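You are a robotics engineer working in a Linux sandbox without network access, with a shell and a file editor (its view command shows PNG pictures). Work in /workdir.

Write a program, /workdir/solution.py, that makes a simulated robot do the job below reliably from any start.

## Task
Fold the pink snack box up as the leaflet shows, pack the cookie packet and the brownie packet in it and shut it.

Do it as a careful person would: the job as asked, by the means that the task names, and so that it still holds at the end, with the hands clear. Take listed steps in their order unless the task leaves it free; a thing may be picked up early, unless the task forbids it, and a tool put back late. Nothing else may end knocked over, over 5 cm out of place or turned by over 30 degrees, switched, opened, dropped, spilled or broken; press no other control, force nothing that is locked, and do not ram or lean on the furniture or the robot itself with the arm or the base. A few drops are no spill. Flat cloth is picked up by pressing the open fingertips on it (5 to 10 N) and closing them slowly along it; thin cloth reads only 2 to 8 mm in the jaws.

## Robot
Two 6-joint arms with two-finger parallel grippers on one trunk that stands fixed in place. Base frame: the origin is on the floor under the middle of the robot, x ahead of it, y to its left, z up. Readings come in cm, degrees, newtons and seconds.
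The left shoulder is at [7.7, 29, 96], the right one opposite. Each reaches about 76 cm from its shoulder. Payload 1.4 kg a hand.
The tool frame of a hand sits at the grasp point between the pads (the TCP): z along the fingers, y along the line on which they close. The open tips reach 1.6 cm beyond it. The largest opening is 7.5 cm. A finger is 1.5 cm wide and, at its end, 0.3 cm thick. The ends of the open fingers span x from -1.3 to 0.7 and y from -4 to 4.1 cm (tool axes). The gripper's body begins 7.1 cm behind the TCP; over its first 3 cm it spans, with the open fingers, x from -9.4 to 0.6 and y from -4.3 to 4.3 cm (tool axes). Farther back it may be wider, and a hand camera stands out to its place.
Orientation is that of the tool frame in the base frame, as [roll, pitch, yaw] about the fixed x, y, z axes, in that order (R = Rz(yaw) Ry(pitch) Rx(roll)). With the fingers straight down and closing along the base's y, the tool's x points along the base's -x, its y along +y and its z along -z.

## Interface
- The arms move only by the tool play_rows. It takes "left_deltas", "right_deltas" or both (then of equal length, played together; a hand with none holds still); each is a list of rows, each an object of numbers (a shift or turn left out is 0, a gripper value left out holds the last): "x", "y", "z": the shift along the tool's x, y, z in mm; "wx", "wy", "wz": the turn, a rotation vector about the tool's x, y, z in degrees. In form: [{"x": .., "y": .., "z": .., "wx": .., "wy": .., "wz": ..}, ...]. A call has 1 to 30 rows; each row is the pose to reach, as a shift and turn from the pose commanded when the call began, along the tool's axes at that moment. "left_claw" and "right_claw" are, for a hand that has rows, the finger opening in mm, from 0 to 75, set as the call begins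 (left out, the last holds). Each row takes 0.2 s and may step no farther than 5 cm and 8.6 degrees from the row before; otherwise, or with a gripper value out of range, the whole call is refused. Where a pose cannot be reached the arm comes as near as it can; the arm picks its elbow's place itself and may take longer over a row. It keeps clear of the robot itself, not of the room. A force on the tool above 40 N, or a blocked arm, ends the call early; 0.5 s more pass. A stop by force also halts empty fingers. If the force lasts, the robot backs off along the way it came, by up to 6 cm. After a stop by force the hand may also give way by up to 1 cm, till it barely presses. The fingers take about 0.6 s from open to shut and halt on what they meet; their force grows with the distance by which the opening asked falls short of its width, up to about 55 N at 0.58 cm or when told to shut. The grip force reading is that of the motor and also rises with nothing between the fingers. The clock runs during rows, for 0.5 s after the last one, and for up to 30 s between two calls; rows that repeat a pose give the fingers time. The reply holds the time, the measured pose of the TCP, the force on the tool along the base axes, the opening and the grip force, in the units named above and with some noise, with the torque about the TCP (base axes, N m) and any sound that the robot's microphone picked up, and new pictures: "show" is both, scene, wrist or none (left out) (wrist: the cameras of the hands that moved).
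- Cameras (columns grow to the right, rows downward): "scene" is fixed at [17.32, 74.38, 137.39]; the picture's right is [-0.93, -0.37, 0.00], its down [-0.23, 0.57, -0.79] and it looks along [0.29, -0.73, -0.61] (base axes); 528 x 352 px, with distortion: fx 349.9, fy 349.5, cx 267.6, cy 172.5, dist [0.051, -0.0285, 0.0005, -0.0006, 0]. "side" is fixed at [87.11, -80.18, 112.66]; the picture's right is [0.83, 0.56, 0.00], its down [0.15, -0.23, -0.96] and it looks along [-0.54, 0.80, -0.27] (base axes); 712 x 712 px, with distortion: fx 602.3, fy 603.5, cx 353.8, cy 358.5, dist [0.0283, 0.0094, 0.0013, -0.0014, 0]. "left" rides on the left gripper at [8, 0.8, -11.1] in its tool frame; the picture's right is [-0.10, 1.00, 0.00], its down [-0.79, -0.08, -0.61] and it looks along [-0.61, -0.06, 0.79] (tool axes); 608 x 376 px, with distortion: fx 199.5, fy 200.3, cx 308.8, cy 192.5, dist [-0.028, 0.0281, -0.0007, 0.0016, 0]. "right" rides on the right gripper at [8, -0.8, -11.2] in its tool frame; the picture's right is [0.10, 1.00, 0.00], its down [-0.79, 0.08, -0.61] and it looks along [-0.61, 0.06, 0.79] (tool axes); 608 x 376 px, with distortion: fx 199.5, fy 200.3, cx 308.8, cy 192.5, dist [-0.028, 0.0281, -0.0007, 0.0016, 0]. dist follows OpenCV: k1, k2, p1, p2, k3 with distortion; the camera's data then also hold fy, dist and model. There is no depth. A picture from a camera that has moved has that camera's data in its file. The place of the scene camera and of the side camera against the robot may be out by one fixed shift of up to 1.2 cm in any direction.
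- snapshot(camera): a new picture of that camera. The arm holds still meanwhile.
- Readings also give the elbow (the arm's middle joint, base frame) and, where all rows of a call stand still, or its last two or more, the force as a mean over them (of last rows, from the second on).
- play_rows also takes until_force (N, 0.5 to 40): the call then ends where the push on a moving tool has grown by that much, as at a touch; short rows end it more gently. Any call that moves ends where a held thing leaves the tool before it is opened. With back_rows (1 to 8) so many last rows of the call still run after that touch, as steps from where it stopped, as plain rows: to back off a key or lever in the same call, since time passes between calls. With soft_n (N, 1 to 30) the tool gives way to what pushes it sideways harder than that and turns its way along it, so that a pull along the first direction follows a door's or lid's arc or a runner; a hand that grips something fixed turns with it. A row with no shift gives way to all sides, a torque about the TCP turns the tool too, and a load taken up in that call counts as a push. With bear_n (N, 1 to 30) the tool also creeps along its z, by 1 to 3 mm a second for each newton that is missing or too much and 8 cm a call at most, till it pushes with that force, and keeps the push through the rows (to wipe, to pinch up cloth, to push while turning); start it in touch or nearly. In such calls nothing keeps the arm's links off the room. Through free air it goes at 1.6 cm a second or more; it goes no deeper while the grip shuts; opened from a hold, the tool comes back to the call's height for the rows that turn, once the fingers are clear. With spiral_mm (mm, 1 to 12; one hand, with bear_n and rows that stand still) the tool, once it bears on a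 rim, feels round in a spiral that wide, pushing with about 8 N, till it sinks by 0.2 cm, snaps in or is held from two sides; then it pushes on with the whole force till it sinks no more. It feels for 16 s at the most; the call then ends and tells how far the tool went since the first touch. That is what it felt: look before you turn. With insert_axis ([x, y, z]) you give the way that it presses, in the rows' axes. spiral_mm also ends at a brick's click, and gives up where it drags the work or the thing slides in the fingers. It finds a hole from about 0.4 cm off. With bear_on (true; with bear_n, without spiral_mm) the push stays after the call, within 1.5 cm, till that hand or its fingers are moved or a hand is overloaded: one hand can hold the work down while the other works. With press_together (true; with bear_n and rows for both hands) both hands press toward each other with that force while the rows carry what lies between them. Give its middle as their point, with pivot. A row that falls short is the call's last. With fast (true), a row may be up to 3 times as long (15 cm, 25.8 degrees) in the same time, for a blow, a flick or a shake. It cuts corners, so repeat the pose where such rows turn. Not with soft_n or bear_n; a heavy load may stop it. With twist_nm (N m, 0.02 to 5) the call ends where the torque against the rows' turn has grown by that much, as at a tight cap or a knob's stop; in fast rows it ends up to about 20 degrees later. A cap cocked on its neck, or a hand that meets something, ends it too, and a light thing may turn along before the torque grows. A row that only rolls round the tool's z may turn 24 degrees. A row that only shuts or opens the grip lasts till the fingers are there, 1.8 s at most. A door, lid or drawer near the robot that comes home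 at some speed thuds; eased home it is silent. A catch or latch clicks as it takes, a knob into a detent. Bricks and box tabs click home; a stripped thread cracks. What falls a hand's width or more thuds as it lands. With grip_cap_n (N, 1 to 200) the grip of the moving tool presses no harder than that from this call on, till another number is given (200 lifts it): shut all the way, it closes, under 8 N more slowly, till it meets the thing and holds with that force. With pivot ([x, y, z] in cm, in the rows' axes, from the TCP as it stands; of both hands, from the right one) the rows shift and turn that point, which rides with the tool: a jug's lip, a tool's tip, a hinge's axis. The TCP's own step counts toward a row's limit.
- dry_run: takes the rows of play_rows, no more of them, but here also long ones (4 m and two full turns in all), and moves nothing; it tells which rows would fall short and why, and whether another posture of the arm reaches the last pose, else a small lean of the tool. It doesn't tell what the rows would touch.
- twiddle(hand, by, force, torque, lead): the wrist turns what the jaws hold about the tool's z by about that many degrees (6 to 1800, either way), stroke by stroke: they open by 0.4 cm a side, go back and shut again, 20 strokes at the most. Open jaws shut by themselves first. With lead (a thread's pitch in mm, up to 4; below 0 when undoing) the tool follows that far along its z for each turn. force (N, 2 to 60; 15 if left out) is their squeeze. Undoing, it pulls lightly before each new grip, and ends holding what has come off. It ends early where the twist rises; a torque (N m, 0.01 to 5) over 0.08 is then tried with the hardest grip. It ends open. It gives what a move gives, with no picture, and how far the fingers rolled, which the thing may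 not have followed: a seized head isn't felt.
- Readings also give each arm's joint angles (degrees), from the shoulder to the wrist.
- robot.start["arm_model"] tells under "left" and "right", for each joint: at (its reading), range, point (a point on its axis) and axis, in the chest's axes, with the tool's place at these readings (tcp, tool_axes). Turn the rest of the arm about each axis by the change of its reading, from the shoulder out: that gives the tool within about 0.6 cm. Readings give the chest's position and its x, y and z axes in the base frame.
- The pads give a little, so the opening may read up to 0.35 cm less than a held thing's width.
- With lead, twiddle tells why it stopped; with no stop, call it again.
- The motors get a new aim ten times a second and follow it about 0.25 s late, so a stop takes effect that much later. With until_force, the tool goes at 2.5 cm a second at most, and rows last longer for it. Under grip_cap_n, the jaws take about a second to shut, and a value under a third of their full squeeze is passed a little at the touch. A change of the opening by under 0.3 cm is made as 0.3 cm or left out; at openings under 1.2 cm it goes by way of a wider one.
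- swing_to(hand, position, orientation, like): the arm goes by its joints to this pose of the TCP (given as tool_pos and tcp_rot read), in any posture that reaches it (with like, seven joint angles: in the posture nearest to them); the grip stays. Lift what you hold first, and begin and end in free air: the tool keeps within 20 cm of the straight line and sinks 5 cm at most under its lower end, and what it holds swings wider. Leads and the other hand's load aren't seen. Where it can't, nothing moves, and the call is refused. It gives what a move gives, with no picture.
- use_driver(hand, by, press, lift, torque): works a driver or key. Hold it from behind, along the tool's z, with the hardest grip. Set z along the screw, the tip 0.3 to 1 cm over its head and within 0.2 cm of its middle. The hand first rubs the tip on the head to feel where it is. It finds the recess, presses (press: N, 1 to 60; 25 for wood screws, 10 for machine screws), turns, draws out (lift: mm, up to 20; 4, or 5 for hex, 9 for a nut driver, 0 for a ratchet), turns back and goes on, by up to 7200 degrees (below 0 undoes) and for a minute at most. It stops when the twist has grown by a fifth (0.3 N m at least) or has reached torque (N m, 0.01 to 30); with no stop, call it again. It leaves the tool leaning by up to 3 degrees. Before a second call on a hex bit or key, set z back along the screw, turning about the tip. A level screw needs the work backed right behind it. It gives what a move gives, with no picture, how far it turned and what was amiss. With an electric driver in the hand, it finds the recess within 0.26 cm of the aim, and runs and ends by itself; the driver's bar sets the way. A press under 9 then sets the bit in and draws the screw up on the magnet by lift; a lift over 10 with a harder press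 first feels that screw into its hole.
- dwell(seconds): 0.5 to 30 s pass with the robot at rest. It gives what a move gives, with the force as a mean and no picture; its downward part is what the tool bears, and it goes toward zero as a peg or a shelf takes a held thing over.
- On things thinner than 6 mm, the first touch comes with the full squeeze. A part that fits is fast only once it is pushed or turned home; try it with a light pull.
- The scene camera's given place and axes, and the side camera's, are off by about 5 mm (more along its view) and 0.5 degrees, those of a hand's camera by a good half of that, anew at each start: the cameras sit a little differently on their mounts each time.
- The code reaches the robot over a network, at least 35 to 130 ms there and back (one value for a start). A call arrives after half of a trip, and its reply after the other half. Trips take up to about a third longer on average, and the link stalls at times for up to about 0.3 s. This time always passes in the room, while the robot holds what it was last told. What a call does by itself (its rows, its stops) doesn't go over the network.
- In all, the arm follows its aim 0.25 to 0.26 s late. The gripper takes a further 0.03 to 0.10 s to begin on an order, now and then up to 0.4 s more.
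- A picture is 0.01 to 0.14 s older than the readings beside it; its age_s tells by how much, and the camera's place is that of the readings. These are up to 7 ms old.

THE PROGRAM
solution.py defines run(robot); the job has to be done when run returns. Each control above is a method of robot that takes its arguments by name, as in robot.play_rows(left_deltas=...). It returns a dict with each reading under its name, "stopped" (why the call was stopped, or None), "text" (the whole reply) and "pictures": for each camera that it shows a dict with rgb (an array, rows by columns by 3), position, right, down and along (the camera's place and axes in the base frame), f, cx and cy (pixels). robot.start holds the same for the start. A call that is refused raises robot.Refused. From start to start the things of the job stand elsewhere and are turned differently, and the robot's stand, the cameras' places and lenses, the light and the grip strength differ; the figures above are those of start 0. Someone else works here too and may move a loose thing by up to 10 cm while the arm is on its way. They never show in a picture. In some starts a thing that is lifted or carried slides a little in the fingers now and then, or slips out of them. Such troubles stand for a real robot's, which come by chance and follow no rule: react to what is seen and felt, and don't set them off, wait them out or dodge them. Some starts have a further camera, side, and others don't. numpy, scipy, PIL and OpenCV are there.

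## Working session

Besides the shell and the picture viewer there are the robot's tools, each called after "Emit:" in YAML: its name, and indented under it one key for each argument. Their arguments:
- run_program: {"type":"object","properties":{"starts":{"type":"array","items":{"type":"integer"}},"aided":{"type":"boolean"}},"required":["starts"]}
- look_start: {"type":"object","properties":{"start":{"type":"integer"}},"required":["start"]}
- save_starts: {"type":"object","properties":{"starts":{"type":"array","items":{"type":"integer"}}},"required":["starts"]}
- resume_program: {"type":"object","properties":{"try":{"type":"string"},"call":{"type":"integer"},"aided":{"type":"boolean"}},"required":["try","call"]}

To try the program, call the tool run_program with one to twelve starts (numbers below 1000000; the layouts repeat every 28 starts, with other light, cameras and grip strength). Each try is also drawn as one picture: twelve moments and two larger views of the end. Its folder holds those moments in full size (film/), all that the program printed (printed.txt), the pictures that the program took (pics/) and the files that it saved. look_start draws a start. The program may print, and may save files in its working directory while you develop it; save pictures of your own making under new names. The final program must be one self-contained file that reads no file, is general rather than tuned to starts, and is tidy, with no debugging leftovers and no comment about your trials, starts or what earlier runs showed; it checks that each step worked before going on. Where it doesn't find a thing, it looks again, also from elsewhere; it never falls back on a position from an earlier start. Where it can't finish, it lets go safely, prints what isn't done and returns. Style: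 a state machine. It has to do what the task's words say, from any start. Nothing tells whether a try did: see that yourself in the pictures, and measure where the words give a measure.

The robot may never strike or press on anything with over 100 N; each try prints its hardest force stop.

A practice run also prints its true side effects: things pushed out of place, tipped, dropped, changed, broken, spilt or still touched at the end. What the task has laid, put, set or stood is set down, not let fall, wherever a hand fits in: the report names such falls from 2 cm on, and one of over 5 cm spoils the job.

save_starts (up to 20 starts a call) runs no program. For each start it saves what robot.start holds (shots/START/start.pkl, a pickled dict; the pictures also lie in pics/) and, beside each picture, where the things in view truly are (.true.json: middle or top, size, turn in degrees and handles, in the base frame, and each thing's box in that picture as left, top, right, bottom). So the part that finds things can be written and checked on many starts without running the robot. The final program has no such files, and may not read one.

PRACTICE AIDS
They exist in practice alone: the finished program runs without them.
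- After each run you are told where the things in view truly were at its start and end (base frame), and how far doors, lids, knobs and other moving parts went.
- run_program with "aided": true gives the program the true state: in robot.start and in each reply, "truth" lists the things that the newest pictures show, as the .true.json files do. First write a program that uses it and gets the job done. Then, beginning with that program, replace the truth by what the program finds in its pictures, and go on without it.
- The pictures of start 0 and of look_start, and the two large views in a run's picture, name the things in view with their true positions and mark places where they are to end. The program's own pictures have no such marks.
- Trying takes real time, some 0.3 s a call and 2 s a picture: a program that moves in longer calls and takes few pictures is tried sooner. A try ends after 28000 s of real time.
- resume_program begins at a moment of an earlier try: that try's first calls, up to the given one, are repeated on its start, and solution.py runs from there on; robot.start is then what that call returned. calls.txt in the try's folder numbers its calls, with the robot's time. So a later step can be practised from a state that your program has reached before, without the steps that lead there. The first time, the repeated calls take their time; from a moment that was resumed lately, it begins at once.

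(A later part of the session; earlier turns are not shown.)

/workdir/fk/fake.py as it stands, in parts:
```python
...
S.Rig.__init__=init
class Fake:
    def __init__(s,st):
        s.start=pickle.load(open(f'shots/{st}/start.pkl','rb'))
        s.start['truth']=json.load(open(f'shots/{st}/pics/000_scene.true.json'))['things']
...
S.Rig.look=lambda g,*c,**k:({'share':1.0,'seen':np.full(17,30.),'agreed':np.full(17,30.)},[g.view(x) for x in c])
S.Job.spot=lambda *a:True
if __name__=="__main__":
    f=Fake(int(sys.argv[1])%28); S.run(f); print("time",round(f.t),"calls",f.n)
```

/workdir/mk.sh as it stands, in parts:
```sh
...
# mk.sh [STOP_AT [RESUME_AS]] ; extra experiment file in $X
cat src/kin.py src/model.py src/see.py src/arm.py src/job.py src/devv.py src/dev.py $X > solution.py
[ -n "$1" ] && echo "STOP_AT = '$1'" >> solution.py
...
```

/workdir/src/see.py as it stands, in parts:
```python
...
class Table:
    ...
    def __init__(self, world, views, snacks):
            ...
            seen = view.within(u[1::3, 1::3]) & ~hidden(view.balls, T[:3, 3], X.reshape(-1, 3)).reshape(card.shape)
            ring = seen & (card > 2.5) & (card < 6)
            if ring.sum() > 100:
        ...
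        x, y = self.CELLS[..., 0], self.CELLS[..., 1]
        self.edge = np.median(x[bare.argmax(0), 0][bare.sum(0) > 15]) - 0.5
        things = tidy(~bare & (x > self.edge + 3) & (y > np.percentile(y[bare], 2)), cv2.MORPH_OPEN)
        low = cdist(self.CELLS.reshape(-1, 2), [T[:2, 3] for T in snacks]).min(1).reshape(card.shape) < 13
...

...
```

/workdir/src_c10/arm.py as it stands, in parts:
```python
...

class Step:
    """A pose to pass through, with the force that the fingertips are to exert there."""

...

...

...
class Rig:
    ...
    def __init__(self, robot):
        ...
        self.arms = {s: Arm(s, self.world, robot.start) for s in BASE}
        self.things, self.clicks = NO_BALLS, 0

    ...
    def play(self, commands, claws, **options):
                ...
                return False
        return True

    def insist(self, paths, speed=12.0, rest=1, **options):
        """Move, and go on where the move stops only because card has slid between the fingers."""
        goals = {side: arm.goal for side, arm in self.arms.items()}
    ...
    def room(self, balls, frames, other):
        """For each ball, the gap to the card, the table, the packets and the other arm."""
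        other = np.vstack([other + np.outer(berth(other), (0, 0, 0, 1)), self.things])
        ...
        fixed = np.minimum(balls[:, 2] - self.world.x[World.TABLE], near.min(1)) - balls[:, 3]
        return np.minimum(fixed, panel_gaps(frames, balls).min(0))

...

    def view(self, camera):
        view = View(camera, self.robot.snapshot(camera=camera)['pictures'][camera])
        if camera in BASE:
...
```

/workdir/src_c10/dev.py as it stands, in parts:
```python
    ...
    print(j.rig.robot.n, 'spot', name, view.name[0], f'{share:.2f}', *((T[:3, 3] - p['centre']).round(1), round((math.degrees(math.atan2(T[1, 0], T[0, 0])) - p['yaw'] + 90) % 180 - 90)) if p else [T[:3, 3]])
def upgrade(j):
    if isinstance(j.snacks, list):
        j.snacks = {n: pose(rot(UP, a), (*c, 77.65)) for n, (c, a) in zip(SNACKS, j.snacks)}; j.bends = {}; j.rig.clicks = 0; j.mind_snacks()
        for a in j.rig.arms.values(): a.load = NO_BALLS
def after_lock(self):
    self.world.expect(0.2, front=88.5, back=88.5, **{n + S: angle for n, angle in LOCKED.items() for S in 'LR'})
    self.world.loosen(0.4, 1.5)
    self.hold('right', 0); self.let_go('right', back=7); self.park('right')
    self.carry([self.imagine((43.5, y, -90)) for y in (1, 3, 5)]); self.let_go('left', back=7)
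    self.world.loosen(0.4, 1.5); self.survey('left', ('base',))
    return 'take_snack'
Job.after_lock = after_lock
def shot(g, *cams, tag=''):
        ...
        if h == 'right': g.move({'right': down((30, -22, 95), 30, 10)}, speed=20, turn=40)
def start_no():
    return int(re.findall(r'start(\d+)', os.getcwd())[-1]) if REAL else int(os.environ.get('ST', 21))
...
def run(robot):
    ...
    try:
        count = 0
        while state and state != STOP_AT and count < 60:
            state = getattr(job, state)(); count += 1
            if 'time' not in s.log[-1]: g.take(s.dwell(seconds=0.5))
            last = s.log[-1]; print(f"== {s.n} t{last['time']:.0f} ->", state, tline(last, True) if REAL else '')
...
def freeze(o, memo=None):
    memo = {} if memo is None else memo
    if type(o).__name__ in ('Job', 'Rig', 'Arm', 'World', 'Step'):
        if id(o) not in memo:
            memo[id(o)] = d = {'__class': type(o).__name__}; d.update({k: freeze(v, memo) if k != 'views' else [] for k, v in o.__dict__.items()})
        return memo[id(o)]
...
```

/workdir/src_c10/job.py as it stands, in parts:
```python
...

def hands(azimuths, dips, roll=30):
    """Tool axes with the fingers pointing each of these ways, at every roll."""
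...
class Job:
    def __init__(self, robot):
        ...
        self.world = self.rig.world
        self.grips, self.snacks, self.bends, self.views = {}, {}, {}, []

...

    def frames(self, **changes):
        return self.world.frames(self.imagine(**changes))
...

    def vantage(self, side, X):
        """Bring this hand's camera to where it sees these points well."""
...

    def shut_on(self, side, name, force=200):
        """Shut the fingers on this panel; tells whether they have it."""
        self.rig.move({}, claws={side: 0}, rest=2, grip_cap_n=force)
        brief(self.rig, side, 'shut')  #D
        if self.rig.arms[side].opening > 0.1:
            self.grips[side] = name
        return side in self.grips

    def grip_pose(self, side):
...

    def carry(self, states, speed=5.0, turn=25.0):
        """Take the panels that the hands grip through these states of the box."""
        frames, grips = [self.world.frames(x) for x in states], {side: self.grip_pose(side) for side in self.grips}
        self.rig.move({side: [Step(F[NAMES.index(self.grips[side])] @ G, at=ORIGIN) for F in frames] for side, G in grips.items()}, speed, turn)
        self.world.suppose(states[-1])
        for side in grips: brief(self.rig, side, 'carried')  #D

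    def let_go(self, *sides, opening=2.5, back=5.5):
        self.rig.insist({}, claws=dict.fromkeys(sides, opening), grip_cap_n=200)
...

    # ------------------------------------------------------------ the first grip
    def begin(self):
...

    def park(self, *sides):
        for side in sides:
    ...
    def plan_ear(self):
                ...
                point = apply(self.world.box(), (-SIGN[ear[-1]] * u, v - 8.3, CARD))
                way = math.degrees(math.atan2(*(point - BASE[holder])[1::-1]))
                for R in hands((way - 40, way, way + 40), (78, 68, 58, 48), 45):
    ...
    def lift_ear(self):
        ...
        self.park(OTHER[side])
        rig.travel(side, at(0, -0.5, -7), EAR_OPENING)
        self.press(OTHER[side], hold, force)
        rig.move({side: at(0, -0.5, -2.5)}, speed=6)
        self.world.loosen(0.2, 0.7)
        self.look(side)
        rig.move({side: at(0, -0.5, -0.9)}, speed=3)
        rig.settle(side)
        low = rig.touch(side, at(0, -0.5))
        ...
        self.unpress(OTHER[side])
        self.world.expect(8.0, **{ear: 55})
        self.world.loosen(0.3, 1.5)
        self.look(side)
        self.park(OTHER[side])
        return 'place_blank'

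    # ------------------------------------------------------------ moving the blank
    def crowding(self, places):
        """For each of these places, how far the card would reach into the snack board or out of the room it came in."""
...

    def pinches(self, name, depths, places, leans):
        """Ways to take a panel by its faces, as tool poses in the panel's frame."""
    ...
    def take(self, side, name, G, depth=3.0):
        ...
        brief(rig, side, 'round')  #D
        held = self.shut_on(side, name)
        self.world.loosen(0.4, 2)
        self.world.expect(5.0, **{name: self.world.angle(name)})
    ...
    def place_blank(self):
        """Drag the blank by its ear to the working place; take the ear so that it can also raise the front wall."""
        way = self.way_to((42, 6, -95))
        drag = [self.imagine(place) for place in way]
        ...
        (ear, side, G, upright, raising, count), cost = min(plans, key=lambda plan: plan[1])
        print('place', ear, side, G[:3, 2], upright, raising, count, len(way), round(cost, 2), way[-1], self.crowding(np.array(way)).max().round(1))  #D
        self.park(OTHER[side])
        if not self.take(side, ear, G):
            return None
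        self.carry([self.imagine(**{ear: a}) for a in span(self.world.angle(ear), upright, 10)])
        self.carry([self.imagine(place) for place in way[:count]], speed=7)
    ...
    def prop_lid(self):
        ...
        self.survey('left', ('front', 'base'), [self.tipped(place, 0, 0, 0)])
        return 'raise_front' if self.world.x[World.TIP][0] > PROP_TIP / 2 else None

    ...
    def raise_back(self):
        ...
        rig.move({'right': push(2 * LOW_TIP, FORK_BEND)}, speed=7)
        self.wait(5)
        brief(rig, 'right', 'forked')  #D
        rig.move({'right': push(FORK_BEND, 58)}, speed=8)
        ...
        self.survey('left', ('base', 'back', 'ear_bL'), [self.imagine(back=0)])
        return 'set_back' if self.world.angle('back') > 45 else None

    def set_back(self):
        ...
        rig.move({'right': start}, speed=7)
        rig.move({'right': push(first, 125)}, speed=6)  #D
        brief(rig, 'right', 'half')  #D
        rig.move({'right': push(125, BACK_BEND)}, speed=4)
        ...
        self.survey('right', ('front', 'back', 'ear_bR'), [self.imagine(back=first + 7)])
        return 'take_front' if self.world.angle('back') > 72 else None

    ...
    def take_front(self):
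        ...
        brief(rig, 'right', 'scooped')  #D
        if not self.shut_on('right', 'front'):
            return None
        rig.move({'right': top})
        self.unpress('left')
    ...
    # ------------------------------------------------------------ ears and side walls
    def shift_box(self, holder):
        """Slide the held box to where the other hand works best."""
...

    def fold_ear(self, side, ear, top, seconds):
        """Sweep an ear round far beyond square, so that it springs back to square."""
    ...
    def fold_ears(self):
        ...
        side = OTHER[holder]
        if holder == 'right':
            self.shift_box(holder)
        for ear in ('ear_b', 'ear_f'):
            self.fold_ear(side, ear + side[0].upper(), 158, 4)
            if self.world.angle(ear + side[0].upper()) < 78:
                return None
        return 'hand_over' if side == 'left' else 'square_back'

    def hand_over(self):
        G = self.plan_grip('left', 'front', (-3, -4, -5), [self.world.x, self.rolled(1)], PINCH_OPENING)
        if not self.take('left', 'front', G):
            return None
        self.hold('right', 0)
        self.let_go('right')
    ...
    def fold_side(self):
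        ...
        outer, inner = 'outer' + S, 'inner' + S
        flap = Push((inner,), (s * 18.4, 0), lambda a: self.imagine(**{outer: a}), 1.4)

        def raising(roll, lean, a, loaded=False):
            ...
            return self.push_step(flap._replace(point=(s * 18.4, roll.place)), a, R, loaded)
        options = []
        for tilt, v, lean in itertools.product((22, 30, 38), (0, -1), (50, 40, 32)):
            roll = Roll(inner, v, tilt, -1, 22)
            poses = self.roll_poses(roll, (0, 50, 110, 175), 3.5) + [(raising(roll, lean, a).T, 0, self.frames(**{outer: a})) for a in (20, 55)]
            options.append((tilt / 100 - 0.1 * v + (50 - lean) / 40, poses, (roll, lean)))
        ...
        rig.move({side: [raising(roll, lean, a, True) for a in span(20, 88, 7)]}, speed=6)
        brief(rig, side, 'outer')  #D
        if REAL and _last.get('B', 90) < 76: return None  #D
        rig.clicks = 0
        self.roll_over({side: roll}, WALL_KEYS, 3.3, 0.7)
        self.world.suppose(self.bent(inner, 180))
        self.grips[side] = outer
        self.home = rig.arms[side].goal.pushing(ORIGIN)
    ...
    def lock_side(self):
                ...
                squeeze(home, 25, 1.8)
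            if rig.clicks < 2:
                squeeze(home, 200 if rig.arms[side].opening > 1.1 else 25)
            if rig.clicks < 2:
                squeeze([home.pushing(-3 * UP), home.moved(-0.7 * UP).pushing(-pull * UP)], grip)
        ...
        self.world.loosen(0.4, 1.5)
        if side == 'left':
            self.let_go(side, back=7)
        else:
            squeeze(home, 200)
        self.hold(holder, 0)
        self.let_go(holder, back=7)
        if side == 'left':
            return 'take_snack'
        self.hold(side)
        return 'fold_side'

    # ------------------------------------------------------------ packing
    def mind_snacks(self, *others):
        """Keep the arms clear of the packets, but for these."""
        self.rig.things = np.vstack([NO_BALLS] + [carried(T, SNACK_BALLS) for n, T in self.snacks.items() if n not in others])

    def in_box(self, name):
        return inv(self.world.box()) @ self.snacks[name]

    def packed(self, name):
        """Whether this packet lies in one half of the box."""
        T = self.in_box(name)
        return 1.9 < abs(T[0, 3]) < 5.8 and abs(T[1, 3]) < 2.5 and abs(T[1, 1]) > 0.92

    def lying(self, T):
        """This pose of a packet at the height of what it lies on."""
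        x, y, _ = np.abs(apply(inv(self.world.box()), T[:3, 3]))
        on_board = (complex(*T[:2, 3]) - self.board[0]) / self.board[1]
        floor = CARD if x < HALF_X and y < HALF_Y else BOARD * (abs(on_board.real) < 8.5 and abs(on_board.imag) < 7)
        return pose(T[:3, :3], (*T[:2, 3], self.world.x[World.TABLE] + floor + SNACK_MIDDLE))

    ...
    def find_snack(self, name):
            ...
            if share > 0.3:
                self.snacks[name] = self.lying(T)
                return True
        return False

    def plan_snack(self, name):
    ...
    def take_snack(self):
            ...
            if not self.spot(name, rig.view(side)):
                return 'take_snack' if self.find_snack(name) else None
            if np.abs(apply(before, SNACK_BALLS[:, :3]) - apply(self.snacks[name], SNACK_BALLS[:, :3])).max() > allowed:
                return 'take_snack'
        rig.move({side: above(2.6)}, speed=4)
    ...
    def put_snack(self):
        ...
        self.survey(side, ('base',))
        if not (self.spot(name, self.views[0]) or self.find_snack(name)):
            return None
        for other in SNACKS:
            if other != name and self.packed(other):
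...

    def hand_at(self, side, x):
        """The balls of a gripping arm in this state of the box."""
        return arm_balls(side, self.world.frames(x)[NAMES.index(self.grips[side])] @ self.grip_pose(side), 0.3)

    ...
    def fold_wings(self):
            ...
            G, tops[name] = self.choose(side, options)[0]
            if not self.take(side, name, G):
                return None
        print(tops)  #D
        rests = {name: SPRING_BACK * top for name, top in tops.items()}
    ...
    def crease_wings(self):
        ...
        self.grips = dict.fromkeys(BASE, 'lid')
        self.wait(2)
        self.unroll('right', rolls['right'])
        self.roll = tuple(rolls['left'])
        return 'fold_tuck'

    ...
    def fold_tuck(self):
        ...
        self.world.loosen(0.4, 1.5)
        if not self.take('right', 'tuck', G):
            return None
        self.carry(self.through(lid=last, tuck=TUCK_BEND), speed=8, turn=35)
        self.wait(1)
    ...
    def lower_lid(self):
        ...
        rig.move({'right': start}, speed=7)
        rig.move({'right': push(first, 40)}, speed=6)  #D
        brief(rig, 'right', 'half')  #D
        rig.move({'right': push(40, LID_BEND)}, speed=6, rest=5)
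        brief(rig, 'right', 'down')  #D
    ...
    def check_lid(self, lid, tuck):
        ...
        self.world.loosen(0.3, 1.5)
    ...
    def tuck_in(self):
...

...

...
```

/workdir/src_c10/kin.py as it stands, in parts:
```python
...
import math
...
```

View /workdir/v/a.png

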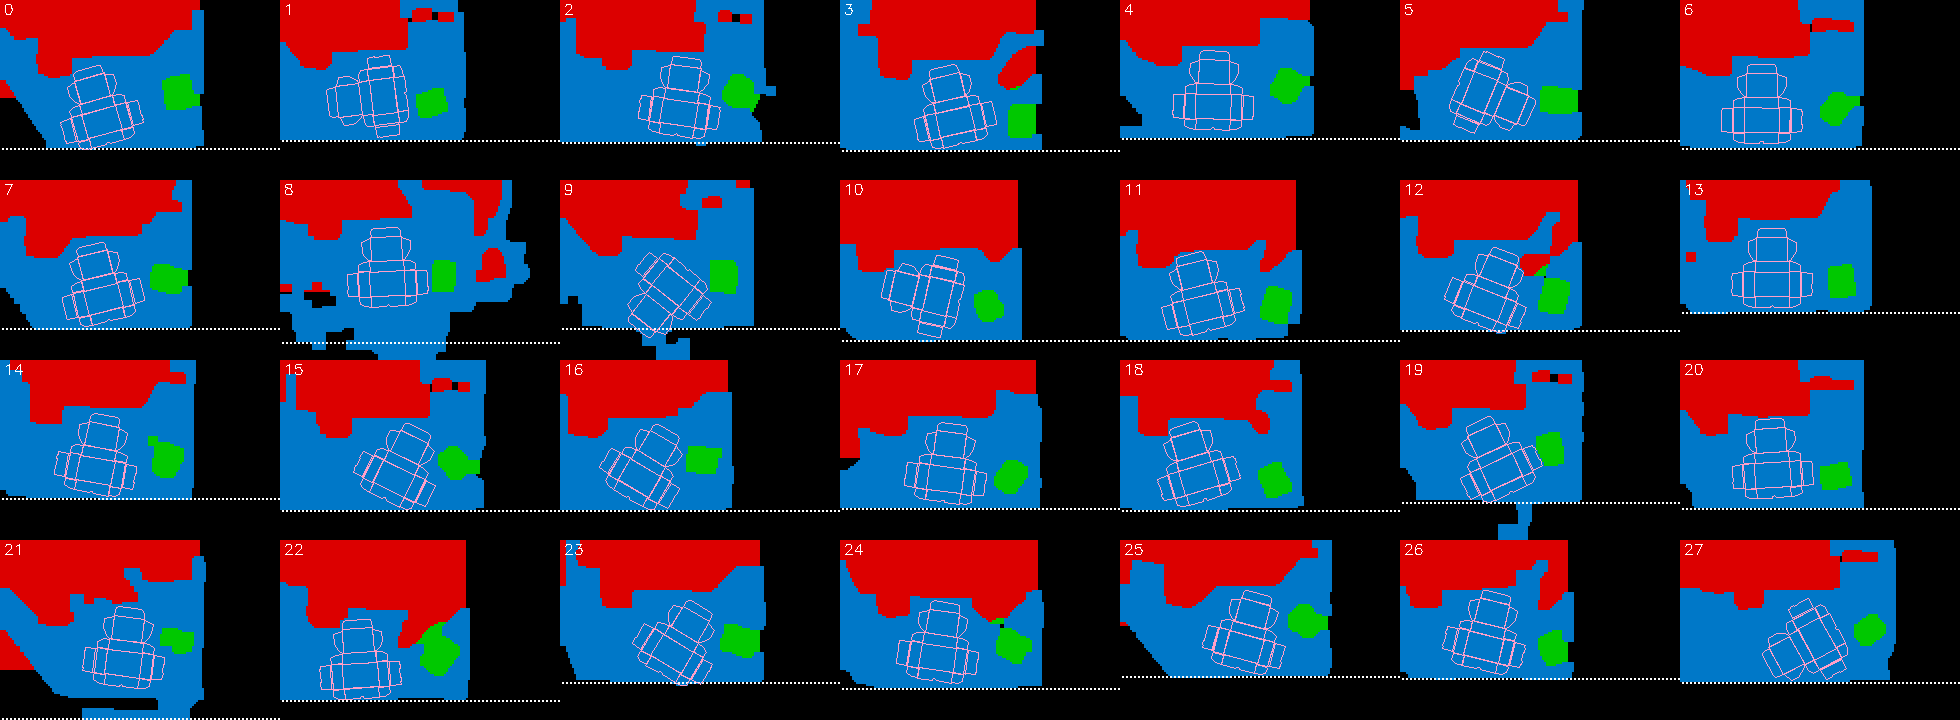

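```bash
cd /workdir && python3 - <<'E'
import re
def sub(path, pairs):
    s=open(path).read()
    for a,b in pairs:
        assert s.count(a)==1, (path, a, s.count(a))
        s=s.replace(a,b)
    open(path,'w').write(s)
def cut(path, a, b, new):
    s=open(path).read(); i=s.index(a); j=s.index(b,i); open(path,'w').write(s[:i]+new+s[j:])
open('ed.py','w').write('''def sub(path, *pairs):
    s=open(path).read()
    for a,b in zip(pairs[::2],pairs[1::2]):
        assert s.count(a)==1, (path, a, s.count(a))
        s=s.replace(a,b)
    open(path,'w').write(s)
def cut(path, a, b, new):
    s=open(path).read(); assert s.count(a)==1,(a,s.count(a)); i=s.index(a); j=s.index(b,i) if b else len(s); open(path,'w').write(s[:i]+new+s[j:])
J,A,V,M,D='src/job.py','src/arm.py','src/see.py','src/model.py','src/dev.py'
''')
E
python3 - <<'E'
import os; os.chdir('/workdir')
from ed import *
sub(V,"ring = seen & (card > 2.5) & (card < 6)","ring = seen & (card > 2.5) & (card < 6) & (X[..., 0] > world.box()[0, 3] - 4)",
"        self.edge = np.median(x[bare.argmax(0), 0][bare.sum(0) > 15]) - 0.5\n","        self.edge = max(np.median(x[bare.argmax(0), 0][bare.sum(0) > 15]) + 0.5, x[card < 0.5].min() - 4)\n")
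sub(A,"class Step:\n",'''class Setback(Exception):
    """A step that has not worked."""


def need(condition, otherwise):
    if not condition:
        raise Setback(otherwise)


class Step:
''',
"self.things, self.clicks = NO_BALLS, 0","self.things, self.table, self.clicks = NO_BALLS, None, 0",
'''        """For each ball, the gap to the card, the table, the packets and the other arm."""''','''        """For each ball, the gap to the card, the table, the things on it and the other arm."""''',
"        return np.minimum(fixed, panel_gaps(frames, balls).min(0))","""        if self.table:
            fixed = np.minimum(fixed, self.table.gaps(balls, self.world.x[World.TABLE]))
        return np.minimum(fixed, panel_gaps(frames, balls).min(0))""",
"""                return True
        return False

    def balls""","""                return
        need(np.linalg.norm(apply(arm.pose(), TIP) - apply(goal.T, TIP)) < 2.5, f'the {side} arm is stopped on its way')

    def balls""",
"""    def view(self, camera):
        view = View(camera, self.robot.snapshot(camera=camera)['pictures'][camera])""","""    def view(self, camera, reply=None):
        view = View(camera, (reply or self.robot.snapshot(camera=camera))['pictures'][camera])""")
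cut(J,"    # ------------------------------------------------------------ the first grip","    def park(",'''    # ------------------------------------------------------------ getting to know the table
    def begin(self):
        self.sights = [self.rig.view(camera, self.rig.reply) for camera in CAMERAS]
        return 'find_blank'

    def find_blank(self):
        """Seek the flat blank all over the table, with the fixed camera and, failing that, with all three."""
        world, views = self.world, self.sights[:1]
        for attempt in range(3):
            T, share = world.locate(views, 'box', pose(None, (48, 8, world.x[World.TABLE])), 52, 0.6, range(0, 360, 4))
            if share > 0.5:
                break
            self.park(*list(BASE)[:attempt + 1])
            views = [self.rig.view(camera) for camera in CAMERAS]
        need(share > 0.5, 'the blank is not to be seen')
        place = *T[:2, 3], math.degrees(math.atan2(T[1, 0], T[0, 0]))
        for i, value, spread in zip(itertools.count(World.PLACE.start), place, (3, 3, 4)):
            world.forget(i, value, spread)
        fit = world.fit(views[:1], 12)
        if fit['share'] > 0.6:
            world.accept(fit, views[:1])
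        report(self.rig, fit, views[:1])  #D
        return 'calibrate'

    def calibrate(self):
        """Look at the blank with each hand turned three ways; this shows the errors of its joints and its camera."""
        rig = self.rig
        for side in ('right', 'left'):
            self.park(OTHER[side])
            for twist, height, opening in ((0, 12, 7.5), (55, 9, 0), (-55, 9, 7.5)):
                middle, frames, options = self.world.box()[:3, 3], self.world.frames(), []
                way = azimuth(middle - BASE[side])
                for dip, short in itertools.product((82, 72, 62, 52, 45), (0, 4, 8, 12)):
                    R = aim(heading(way, dip), heading(way, dip + 90)) @ rot(UP, twist)
                    T = pose(R, middle + height * UP - R[:, 0] * (3, 3, 0) - short * heading(way, 0))
                    options.append((((82 - dip) / 50) ** 2 + (short / 8) ** 2, [(T, opening, frames)], T))
                rig.travel(side, self.choose(side, options)[0], opening)
                if self.look(side)['share'] < 0.6:
                    self.sights[0] = rig.view('scene')
                    return 'find_blank'
                self.sights += self.views
        return 'map_table'

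    def map_table(self):
        """Find the packets, and the room that there is to work in."""
        world = self.world
        plane = pose(None, (48, -5, world.x[World.TABLE] + BOARD + SNACK_MIDDLE))
        self.sights.append(self.rig.view('scene'))
        for name in SNACKS:
            self.snacks[name], share = world.locate(self.sights, name, plane, 42, 0.45, range(0, 180, 12))
            spotted(self, name, self.sights[3], self.snacks[name], share)  #D
            if share < 0.3:
                self.find_snack(name)
        self.mind_snacks()
        self.rig.table, self.sights = Table(world, self.sights, self.snacks.values()), []
        mapped(self)  #D
        return 'lift_ear'

    # ------------------------------------------------------------ the first grip
''')
sub(J,"def hands(azimuths",'''def azimuth(v):
    return math.degrees(math.atan2(v[1], v[0]))


def hands(azimuths''',
"way = math.degrees(math.atan2(*(point - BASE[holder])[1::-1]))","way = azimuth(point - BASE[holder])",
"place = *T[:2, 3], math.degrees(math.atan2(T[1, 0], T[0, 0]))","place = *T[:2, 3], azimuth(T[:, 0])",
"self.grips, self.snacks, self.bends, self.views = {}, {}, {}, []","self.grips, self.snacks, self.views, self.sights = {}, {}, [], []",
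"    def vantage(self, side, X):",'''    def unmoved(self, side):
        """Look whether the box still lies where it was."""
        before = self.world.box()
        self.world.loosen(0.3, 1)
        need(self.look(side)['share'] > 0.5, 'the box is not where it was')
        return np.abs(apply(before, OUTLINE_POINTS) - apply(self.world.box(), OUTLINE_POINTS)).max() < 2.5

    def vantage(self, side, X):''',
"""        rig.travel(side, at(0, -0.5, -7), EAR_OPENING)
""","""        rig.travel(side, at(0, -0.5, -7), EAR_OPENING)
        if not self.unmoved(side):
            return 'lift_ear'
""",
"""        self.world.expect(8.0, **{ear: 55})
        self.world.loosen(0.3, 1.5)
        self.look(side)
        self.park(OTHER[side])
        return 'place_blank'""","""        self.world.expect(8.0, **{ear: 55})
        self.world.loosen(0.3, 1.5)
        self.look(side, otherwise=[self.imagine(**{ear: 5})])
        return 'place_blank' if self.world.angle(ear) > 35 else 'lift_ear'""",
"""        self.world.suppose(states[-1])
        for side in grips: brief(self.rig, side, 'carried')  #D
""","""        self.world.suppose(states[-1])
        for side in grips: brief(self.rig, side, 'carried')  #D
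        need(all(self.rig.arms[side].opening > 0.1 for side in grips), 'the card has slipped out of the fingers')
""",
'''        """Shut the fingers on this panel; tells whether they have it."""
        self.rig.move({}, claws={side: 0}, rest=2, grip_cap_n=force)
        brief(self.rig, side, 'shut')  #D
        if self.rig.arms[side].opening > 0.1:
            self.grips[side] = name
        return side in self.grips
''','''        self.rig.move({}, claws={side: 0}, rest=2, grip_cap_n=200)
        brief(self.rig, side, 'shut')  #D
        self.grips[side] = name
        need(self.rig.arms[side].opening > 0.1, 'the fingers have missed the card')
''',"def shut_on(self, side, name, force=200):","def shut_on(self, side, name):",
"        held = self.shut_on(side, name)\n","        self.shut_on(side, name)\n",
"        self.look(side)\n        return held\n","        self.look(side)\n",
"""        if not self.take(side, ear, G):
            return None
""","        self.take(side, ear, G)\n",
"""        if not self.shut_on('right', 'front'):
            return None
""","        self.shut_on('right', 'front')\n",
"""        if not self.take('left', 'front', G):
            return None
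""","        self.take('left', 'front', G)\n",
"""            if not self.take(side, name, G):
                return None
""","            self.take(side, name, G)\n",
"""        if not self.take('right', 'tuck', G):
            return None
""","        self.take('right', 'tuck', G)\n",
"        return 'raise_front' if self.world.x[World.TIP][0] > PROP_TIP / 2 else None","        need(self.world.x[World.TIP][0] > PROP_TIP / 2, 'the lid does not rest on the finger')\n        return 'raise_front'",
"        return 'set_back' if self.world.angle('back') > 45 else None","        need(self.world.angle('back') > 45, 'the back wall has not risen')\n        return 'set_back'",
"        return 'take_front' if self.world.angle('back') > 72 else None","        need(self.world.angle('back') > 72, 'the back wall does not stay upright')\n        return 'take_front'",
"""            if self.world.angle(ear + side[0].upper()) < 78:
                return None
""","            need(self.world.angle(ear + side[0].upper()) > 78, 'an ear does not stay folded in')\n",
"""        rig.move({'right': push(first, 125)}, speed=6)  #D
""","""        rig.move({'right': push(first, 125)}, speed=6)
""",
"""        rig.move({'right': push(first, 40)}, speed=6)  #D
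        brief(rig, 'right', 'half')  #D
        rig.move({'right': push(40, LID_BEND)}, speed=6, rest=5)""","""        rig.move({'right': push(first, LID_BEND)}, speed=6, rest=5)""",
"        if REAL and _last.get('B', 90) < 76: return None  #D\n","",
"""        if rig.clicks < 2:
            return None
""","        need(rig.clicks >= 2, 'the tabs of a side wall have not clicked home')\n",
"WING_ASIDE = 58.0","WING_ASIDE = 45.0",
"FAR_AWAY = np","CAMERAS = ('scene', 'left', 'right')\nFAR_AWAY = np",
)
cut(J,"    def crowding(","    def pinches(",'''    def crowding(self, places, x, margin):
        """For each of these places of a box so folded, how far it would lack the margin to other things, or support."""
        table, F = self.rig.table, (inv(self.world.box(x)) @ self.world.frames(x))[RIM_PANEL[::4]]
        P = np.einsum('nij,nj->ni', F[:, :3, :3], RIM_POINT[::4]) + F[:, :3, 3]
        turn, middle = np.exp(1j * np.radians(places[:, 2:])), (places[:, :2] @ (1, 1j))[:, None]
        low, P = P[:, 2] < 3.5, P @ (1, 1j, 0) * turn + middle
        P = np.stack([P.real, P.imag], -1)
        borne = np.r_[OUTLINE[0] @ (1, 1j), -10.1j * (x[self.world.index('front')] < 30)] * turn + middle
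        return np.maximum.reduce([margin - table.at(table.to_any, P[:, low]).min(1), 1 - table.at(table.to_tall, P).min(1),
                                  table.edge + 0.5 - borne.real.min(1), 0 * places[:, 0]])

    def way_to(self, yaw, slope, x=None, margin=1.2):
        """Places that lead to a free one that both hands reach well, where the box's yaw is near yaw + slope * y."""
        x = self.world.x if x is None else x
        now, goals = x[World.PLACE], grid(np.arange(32, 52), np.arange(-2, 34), np.arange(-124, -70, 4))
        reach = cdist(goals[:, :2], [base[:2] for base in BASE.values()]).max(1)
        wish = (np.c_[goals[:, 0] - 41, np.maximum(reach - 50, 0), goals[:, 1] - 4, goals[:, 2] - yaw - slope * goals[:, 1]] / (5, 5, 20, 6)) ** 2
        goals[:, 2] += 360 * np.round((now[2] - goals[:, 2]) / 360)
        goal = goals[(wish.sum(1) + 6 * self.crowding(goals, x, margin) + np.abs((goals - now) / (30, 30, 60)).sum(1)).argmin()]
        shifts, way = grid(np.arange(-12, 13), np.arange(-12, 13), [0]), []
        for s in span(0, 1, 1 / max(np.abs((goal - now) / (3, 3, 8)).max(), 1))[1:-1]:
            places = now + s * (goal - now) + shifts
            way.append(places[(np.linalg.norm(shifts, axis=1) + 4 * self.crowding(places, x, 1.2)).argmin()])
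        print('way', now.round(), '->', goal, len(way), self.crowding(np.array(way + [goal]), x, 1.2).max().round(1))  #D
        return way + [goal]

    def is_near(self, place):
        return np.abs((place - self.world.x[World.PLACE]) / (2, 2.5, 4)).max() < 1

''')
sub(J,"way = self.way_to((42, 6, -95))","way = self.way_to(*FLAT_YAW)",
", round(cost, 2), way[-1], self.crowding(np.array(way)).max().round(1))  #D",", round(cost, 2))  #D",
"LID_BEND = 80.0","FLAT_YAW, WALL_YAW, LID_YAW = (-108, 0), (-99, 0.4), (-90, 0.55)\nLID_BEND = 80.0")
cut(J,"    def shift_box(","    def fold_ear(",'''    def slide(self, holder, way, *riders):
        """Slide the held box along this way; the riders keep their poses on it."""
        if self.is_near(way[-1]):
            return
        self.hold(holder, 0)
        self.carry([self.imagine(place) for place in way], speed=7, riders=riders)
        self.hold(holder)
        self.world.loosen(0.5, 2)
        self.look(holder, *riders)

''')
sub(J,"""        if holder == 'right':
            self.shift_box(holder)
""","""        if holder == 'right':
            self.park(side)
            self.slide(holder, self.way_to(*WALL_YAW))
""",
"""    def carry(self, states, speed=5.0, turn=25.0):""","""    def carry(self, states, speed=5.0, turn=25.0, riders=()):""",
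"""        self.rig.move({side: [Step(F[NAMES.index(self.grips[side])] @ G, at=ORIGIN) for F in frames] for side, G in grips.items()}, speed, turn)
""","""        paths = {side: [Step(F[NAMES.index(self.grips[side])] @ G, at=ORIGIN) for F in frames] for side, G in grips.items()}
        for side in riders:
            goal = self.rig.arms[side].goal
            paths[side] = [Step(F[0] @ inv(self.world.box()) @ goal.T, goal.force, goal.at) for F in frames]
        self.rig.move(paths, speed, turn)
""",
"""        options = []
        for tilt, v, lean in itertools.product((22, 30, 38), (0, -1), (50, 40, 32)):
            roll = Roll(inner, v, tilt, -1, 22)
            poses = self.roll_poses(roll, (0, 50, 110, 175), 3.5) + [""","""        options, way = [], self.way_to(*WALL_YAW, self.imagine(**{outer: 90}), 2.5) if side == 'right' else [self.world.x[World.PLACE]]
        for tilt, v, lean in itertools.product((22, 30, 38, 46), (0, -1), (50, 40, 32)):
            roll = Roll(inner, v, tilt, -1, 22)
            with self.supposing(self.imagine(way[-1])):
                poses = [(*p, self.hand_at(holder, self.world.x, G)) for p in self.roll_poses(roll, (0, 50, 110, 175), 3.5)]
            poses += [""",
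"""        flap = Push((inner,), (s * 18.4, 0), lambda a: self.imagine(**{outer: a}), 1.4)
""","""        flap, G = Push((inner,), (s * 18.4, 0), lambda a: self.imagine(**{outer: a}), 1.4), self.grip_pose(holder)
""",
"""        brief(rig, side, 'outer')  #D
""","""        brief(rig, side, 'outer')  #D
        if side == 'right':
            self.world.expect(4.0, outerR=86)
            self.world.expect(3.0, topR=2, innerR=2)
            self.slide(holder, way, side)
""",
"    def frames(self, **changes):",'''    @contextlib.contextmanager
    def supposing(self, x):
        """Plan as if the estimate were this one."""
        real, self.world.x = self.world.x, x
        try:
            yield
        finally:
            self.world.x = real

    def frames(self, **changes):''',
'''    def hand_at(self, side, x):
        """The balls of a gripping arm in this state of the box."""
        return arm_balls(side, self.world.frames(x)[NAMES.index(self.grips[side])] @ self.grip_pose(side), 0.3)''','''    def hand_at(self, side, x, G=None):
        """The balls of a gripping arm in this state of the box."""
        return arm_balls(side, self.world.frames(x)[NAMES.index(self.grips[side])] @ (self.grip_pose(side) if G is None else G), 0.3)''',
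"""        if side == 'left':
            self.let_go(side, back=7)
        else:
            squeeze(home, 200)
        self.hold(holder, 0)
        self.let_go(holder, back=7)
        if side == 'left':
            return 'take_snack'
        self.hold(side)
        return 'fold_side'
""",'''        squeeze(home, 200)
        self.hold(holder, 0)
        self.let_go(holder, back=7)
        self.hold(side)
        return 'fold_side' if side == 'right' else 'place_box'

    def place_box(self):
        """Slide the open box by its left wall to where it is to be packed and shut."""
        way = self.way_to(*LID_YAW, margin=3.5)
        if not self.is_near(way[-1]):
            self.park('right')
            if not self.grips:
                states = [self.imagine(place) for place in (self.world.x[World.PLACE], way[-1])]
                self.take('left', 'outerL', self.plan_grip('left', 'outerL', (-2, 0), states, PINCH_OPENING))
            self.slide('left', way)
        if self.grips:
            self.hold('left', 0)
            self.let_go('left', back=7)
            self.world.loosen(0.4, 1.5)
            self.look('left')
        return 'take_snack'
''',
"""        on_board = (complex(*T[:2, 3]) - self.board[0]) / self.board[1]
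        floor = CARD if x < HALF_X and y < HALF_Y else BOARD * (abs(on_board.real) < 8.5 and abs(on_board.imag) < 7)
""","""        on_board = not self.rig.table or self.rig.table.at(self.rig.table.to_any, T[None, :3, 3])[0] < 0
        floor = CARD if x < HALF_X and y < HALF_Y else BOARD * on_board
""",
"""                self.snacks[name] = self.lying(T)
                return True
        return False
""","""                self.snacks[name] = self.lying(T)
                return
        raise Setback(f'the {name} packet is not to be seen')
""",
"""                return 'take_snack' if self.find_snack(name) else None
""","""                self.find_snack(name)
                return 'take_snack'
""",
"""        if not (self.spot(name, self.views[0]) or self.find_snack(name)):
            return None
""","""        if not self.spot(name, self.views[0]):
            self.find_snack(name)
""",
"""        self.wait(2)
        self.unroll('right', rolls['right'])
""","""        self.wait(2)
        need(all(arm.opening > 0.3 for arm in rig.arms.values()), 'a wing has not been squeezed')
        self.unroll('right', rolls['right'])
""",
)
cut(J,"        for w in way[1:]:  #D","        self.wait(5)\n        rig.move({'right': [pressing","""        for key in way[1:]:
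            rig.move({'right': lead(*key)}, speed=3)
            brief(rig, 'right', f'lead {key[0]:.0f} {key[1]:.0f}')  #D
        for angle, force in ((78, 2.5), (85, 3.5), (92, 6)):
            rig.insist({'right': pressing(R, place, angle, force)}, claws={'right': PRESS_OPENING}, speed=3)
            brief(rig, 'right', f'lid {angle}')  #D
""")
sub(J,"""        state = self.check_lid(89, 90)
        return state if state == 'finish' else None  #D
        return state
""","        return self.check_lid(89, 90)\n",
"        self.survey('right', ('tuck', 'wingR', 'front'), others)\n","        need(self.survey('right', ('tuck', 'wingR', 'front'), others)['share'] > 0.55, 'the lid is not as it should be')\n")
sub('src/kin.py',"import collections\n","import collections\nimport contextlib\n")
cut(D,"def upgrade(j):","def start_no():",'''def upgrade(j):
    if not hasattr(j.rig, 'table'): j.rig.table = None
def mapped(j):
    tb = j.rig.table; print('edge', tb.edge)
    if not REAL: return
    im = np.zeros(tb.bare.shape + (3,), np.uint8); im[tb.bare] = (0, 120, 200); im[tb.to_any < 0] = (0, 200, 0); im[tb.to_tall < 0] = (220, 0, 0); im[int(tb.edge - 10), ::2] = 255
    im = cv2.resize(im[::-1, ::-1], None, fx=2, fy=2, interpolation=0); t = {k: v for e in j.rig.robot.log for k, v in truth_of(e).items()}
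    polys = [apply(j.world.box(), np.c_[o, [0] * len(o)]) for o in OUTLINE] + [apply(T, np.c_[SNACK_OUTLINE, [0] * 4]) for T in j.snacks.values()]
    if 'snack board' in t: polys.append(apply(pose(rot(UP, t['snack board']['yaw']), t['snack board']['centre']), [(-8.5, -7, 0), (8.5, -7, 0), (8.5, 7, 0), (-8.5, 7, 0)]))
    for P in polys: cv2.polylines(im, [np.round(np.c_[(69.5 - P[:, 1]) * 2, (99.5 - P[:, 0]) * 2]).astype(np.int32)], True, (255, 200, 220))
    Image.fromarray(im).save(f'map{start_no()}.png')
''')
sub(D,"""            state = getattr(job, state)(); count += 1
""","""            visits[state] += 1
            if visits[state] > (7 if 'snack' in state else 3): print('LIMIT', state); break
            try: state = getattr(job, state)()
            except (Setback, robot.Refused) as why: print('SETBACK', state, why); state = 'take_stock' if hasattr(job, 'take_stock') else None
            count += 1
""","        count = 0\n","        count, visits = 0, collections.Counter()\n",
"('Job', 'Rig', 'Arm', 'World', 'Step')","('Job', 'Rig', 'Arm', 'World', 'Step', 'Table')",
"if k != 'views' else []","if k not in ('views', 'sights') else []",
"""print(f"== {s.n} t{last['time']:.0f} ->\"""","""print(f"== {s.n} t{last['time']:.0f} c{time.process_time():.0f} ->\"""")
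s=open('fake.py').read()
s=s.replace("class Fake:\n","class Fake:\n    class Refused(Exception): pass\n")
s=s.replace("S.Job.spot=lambda *a:True\n",'''S.Job.spot=lambda *a:True
import glob
EDGES=[26,30,32,26,31,31,26,26,36,25,21,24,26,37,33,25,26,26,26,26,24,22,23,32,26,32,31,29]
def things(st): return {t['name']:t for f in glob.glob(f'shots/{st}/pics/*.true.json') for t in json.load(open(f))['things']}
def map_table(j):
    st=int(os.environ['ST'])%28; t=things(st); e=EDGES[st]
    j.snacks={n:S.pose(S.rot(S.UP,t[n+' packet']['yaw']),t[n+' packet']['centre']) for n in S.SNACKS}; j.mind_snacks()
    V=j.sights[:3]
    for v in V[:]:
        fit=j.world.fit([v],12)
        if fit['share']>0.7: j.world.accept(fit,[v])
        else: V.remove(v)
    tb=j.rig.table=S.Table(j.world,V,j.snacks.values()); tb.edge=e; j.sights=[]
    x,y=np.moveaxis(tb.CELLS,-1,0); a,b=(complex(*T[:2,3]) for T in j.snacks.values()); Q=(x+1j*y-(a+b)/2)/((a-b)/abs(a-b))
    tb.to_tall=tb.distances((tb.to_tall<0)&((y>22)&(y<62)|(x>e+45)&(y>-20))); tb.to_any=np.minimum(tb.to_tall,tb.distances((abs(Q.real)<8.7)&(abs(Q.imag)<7.2)))
    j.world.x[:36]=0; j.world.x[36]=76; b=t['pink snack box']; j.world.x[37:40]=(*b['centre'][:2],b['yaw'])
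    return 'lift_ear'
S.Job.map_table=map_table
''')
open('fake.py','w').write(s)
E
./mk.sh && time python3 fake.py 16
```

```text
== 0 t0 c2 -> find_blank 
== 0 t0 c4 -> calibrate 
 plan calibrate r cost 2.3 worst 0/1 0.8 strain 0.8 ball 0 gap 10.2 base [60 64 37 33 90  0]
== 17 t26 c6 -> map_table 
== 17 t26 c9 -> lift_ear 
plan_ear ('ear_fL', 'left') 0.37 [ 0.12  0.   -0.99] holder [ 5.26 -8.39  0.42] [ 0.21  0.49 -0.85]
== 34 t60 c9 -> place_blank 
way [  41.   30. -121.] -> [  37.   25. -104.] 2 0.0
place ear_fL left [0.77 0.64 0.  ] 85 False 2 3 6.16
== 49 t81 c11 -> place_blank 
way [  38.   27. -110.] -> [  37.   25. -104.] 0 0.0
place ear_fL left [ 1.   -0.03  0.  ] 65 True 1 1 0.49
== 59 t91 c11 -> prop_lid 
 plan prop_lid r cost 6.1 worst 11/30 2.2 strain 0.3 ball 20 gap -0.2 other [ 30  77  40  20 144  19]
== 69 t106 c14 -> raise_front 
 plan raise_front r cost 2.0 worst 0/12 0.7 strain 0.2 ball 15 gap -0.0 wingR [ 30  76  40  21 145  19]
call 75 arms gap 21.2 table 4.3 shelf 7.2 packets 0.6
call 76 arms gap 19.7 table 4.3 shelf 10.2 packets 0.6
== 78 t130 c17 -> raise_back 
call 79 arms gap 17.0 table 4.3 shelf 5.1 packets 0.6
call 80 arms gap 16.7 table 4.3 shelf 8.4 packets 0.6
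 plan raise_back r cost 3.5 worst 0/16 2.4 strain 0.4 ball 20 gap -0.2 other [ 29  78  39  20 145  18]
== 89 t156 c19 -> set_back 
 plan set_back r cost 3.9 worst 0/18 0.8 strain 0.0 ball 41 gap 0.1 wingR [ 30  74  60 -18 151  97]
== 100 t190 c25 -> take_front 
== 110 t203 c26 -> fold_ears 
way [  37.   25. -104.] -> [  35.    3. -100.] 7 0.1
== 132 t248 c37 -> hand_over 
== 142 t260 c37 -> fold_ears 
 plan fold_ear r cost 3.3 worst 26/27 1.0 strain 0.7 ball 73 gap 1.4 shelf [ 35  45 152 -81  87  91]
== 159 t296 c50 -> square_back 
== 163 t306 c53 -> fold_side 
way [  35.    3. -100.] -> [ 34.   8. -96.] 1 0.0
 plan fold_side r cost 3.3 worst 4/6 2.7 strain 0.0 ball 71 gap 0.2 shelf [ 14  13 158 -26 107  36]
side Roll(flap='innerR', place=0, tilt=22, camera=-1, lean=22) 32
call 164 arms gap 15.0 table 7.1 shelf 0.5 packets 7.0
call 166 arms gap 25.7 table 7.1 shelf 0.5 packets 14.9
call 167 arms gap 26.8 table 5.3 shelf 0.5 packets 15.2
call 168 arms gap 22.9 table 4.9 shelf 0.9 packets 13.7
== 183 t333 c55 -> lock_side 
185   >> click click
== 192 t347 c55 -> fold_side 
side Roll(flap='innerL', place=-1, tilt=22, camera=-1, lean=22) 50
== 207 t370 c56 -> lock_side 
209   >> click click
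== 216 t384 c56 -> place_box 
way [ 34.   8. -96.] -> [ 33.   9. -92.] 0 0.0
== 226 t396 c57 -> take_snack 
== 235 t409 c57 -> put_snack 
slid 0.0
== 244 t427 c62 -> take_snack 
 plan plan_snack l cost 5.7 worst 0/4 5.0 strain 0.0 ball 70 gap -0.3 lid [-34  48  83  21 102 -21]
 plan plan_snack r cost 5.2 worst 0/4 4.9 strain 0.0 ball 70 gap -0.3 lid [40 59 62 39 67 46]
route right lack 0.19
route right lack 0.05
== 252 t441 c67 -> put_snack 
route right lack 0.57
slid 0.0
call 257 arms gap 22.0 table 6.7 shelf 4.2 packets 0.4
== 261 t457 c72 -> take_snack 
== 261 t457 c72 -> fold_wings 
{'wingL': 136, 'wingR': 124}
== 279 t490 c74 -> crease_wings 
{'left': Roll(flap='wingL', place=19.0, tilt=-20, camera=1, lean=0), 'right': Roll(flap='wingR', place=19.0, tilt=-20, camera=-1, lean=0)}
SETBACK crease_wings a wing has not been squeezed
== 289 t506 c77 -> None 
time 506 calls 289
real	1m13.947s
user	1m15.553s
sys	0m1.128s
```

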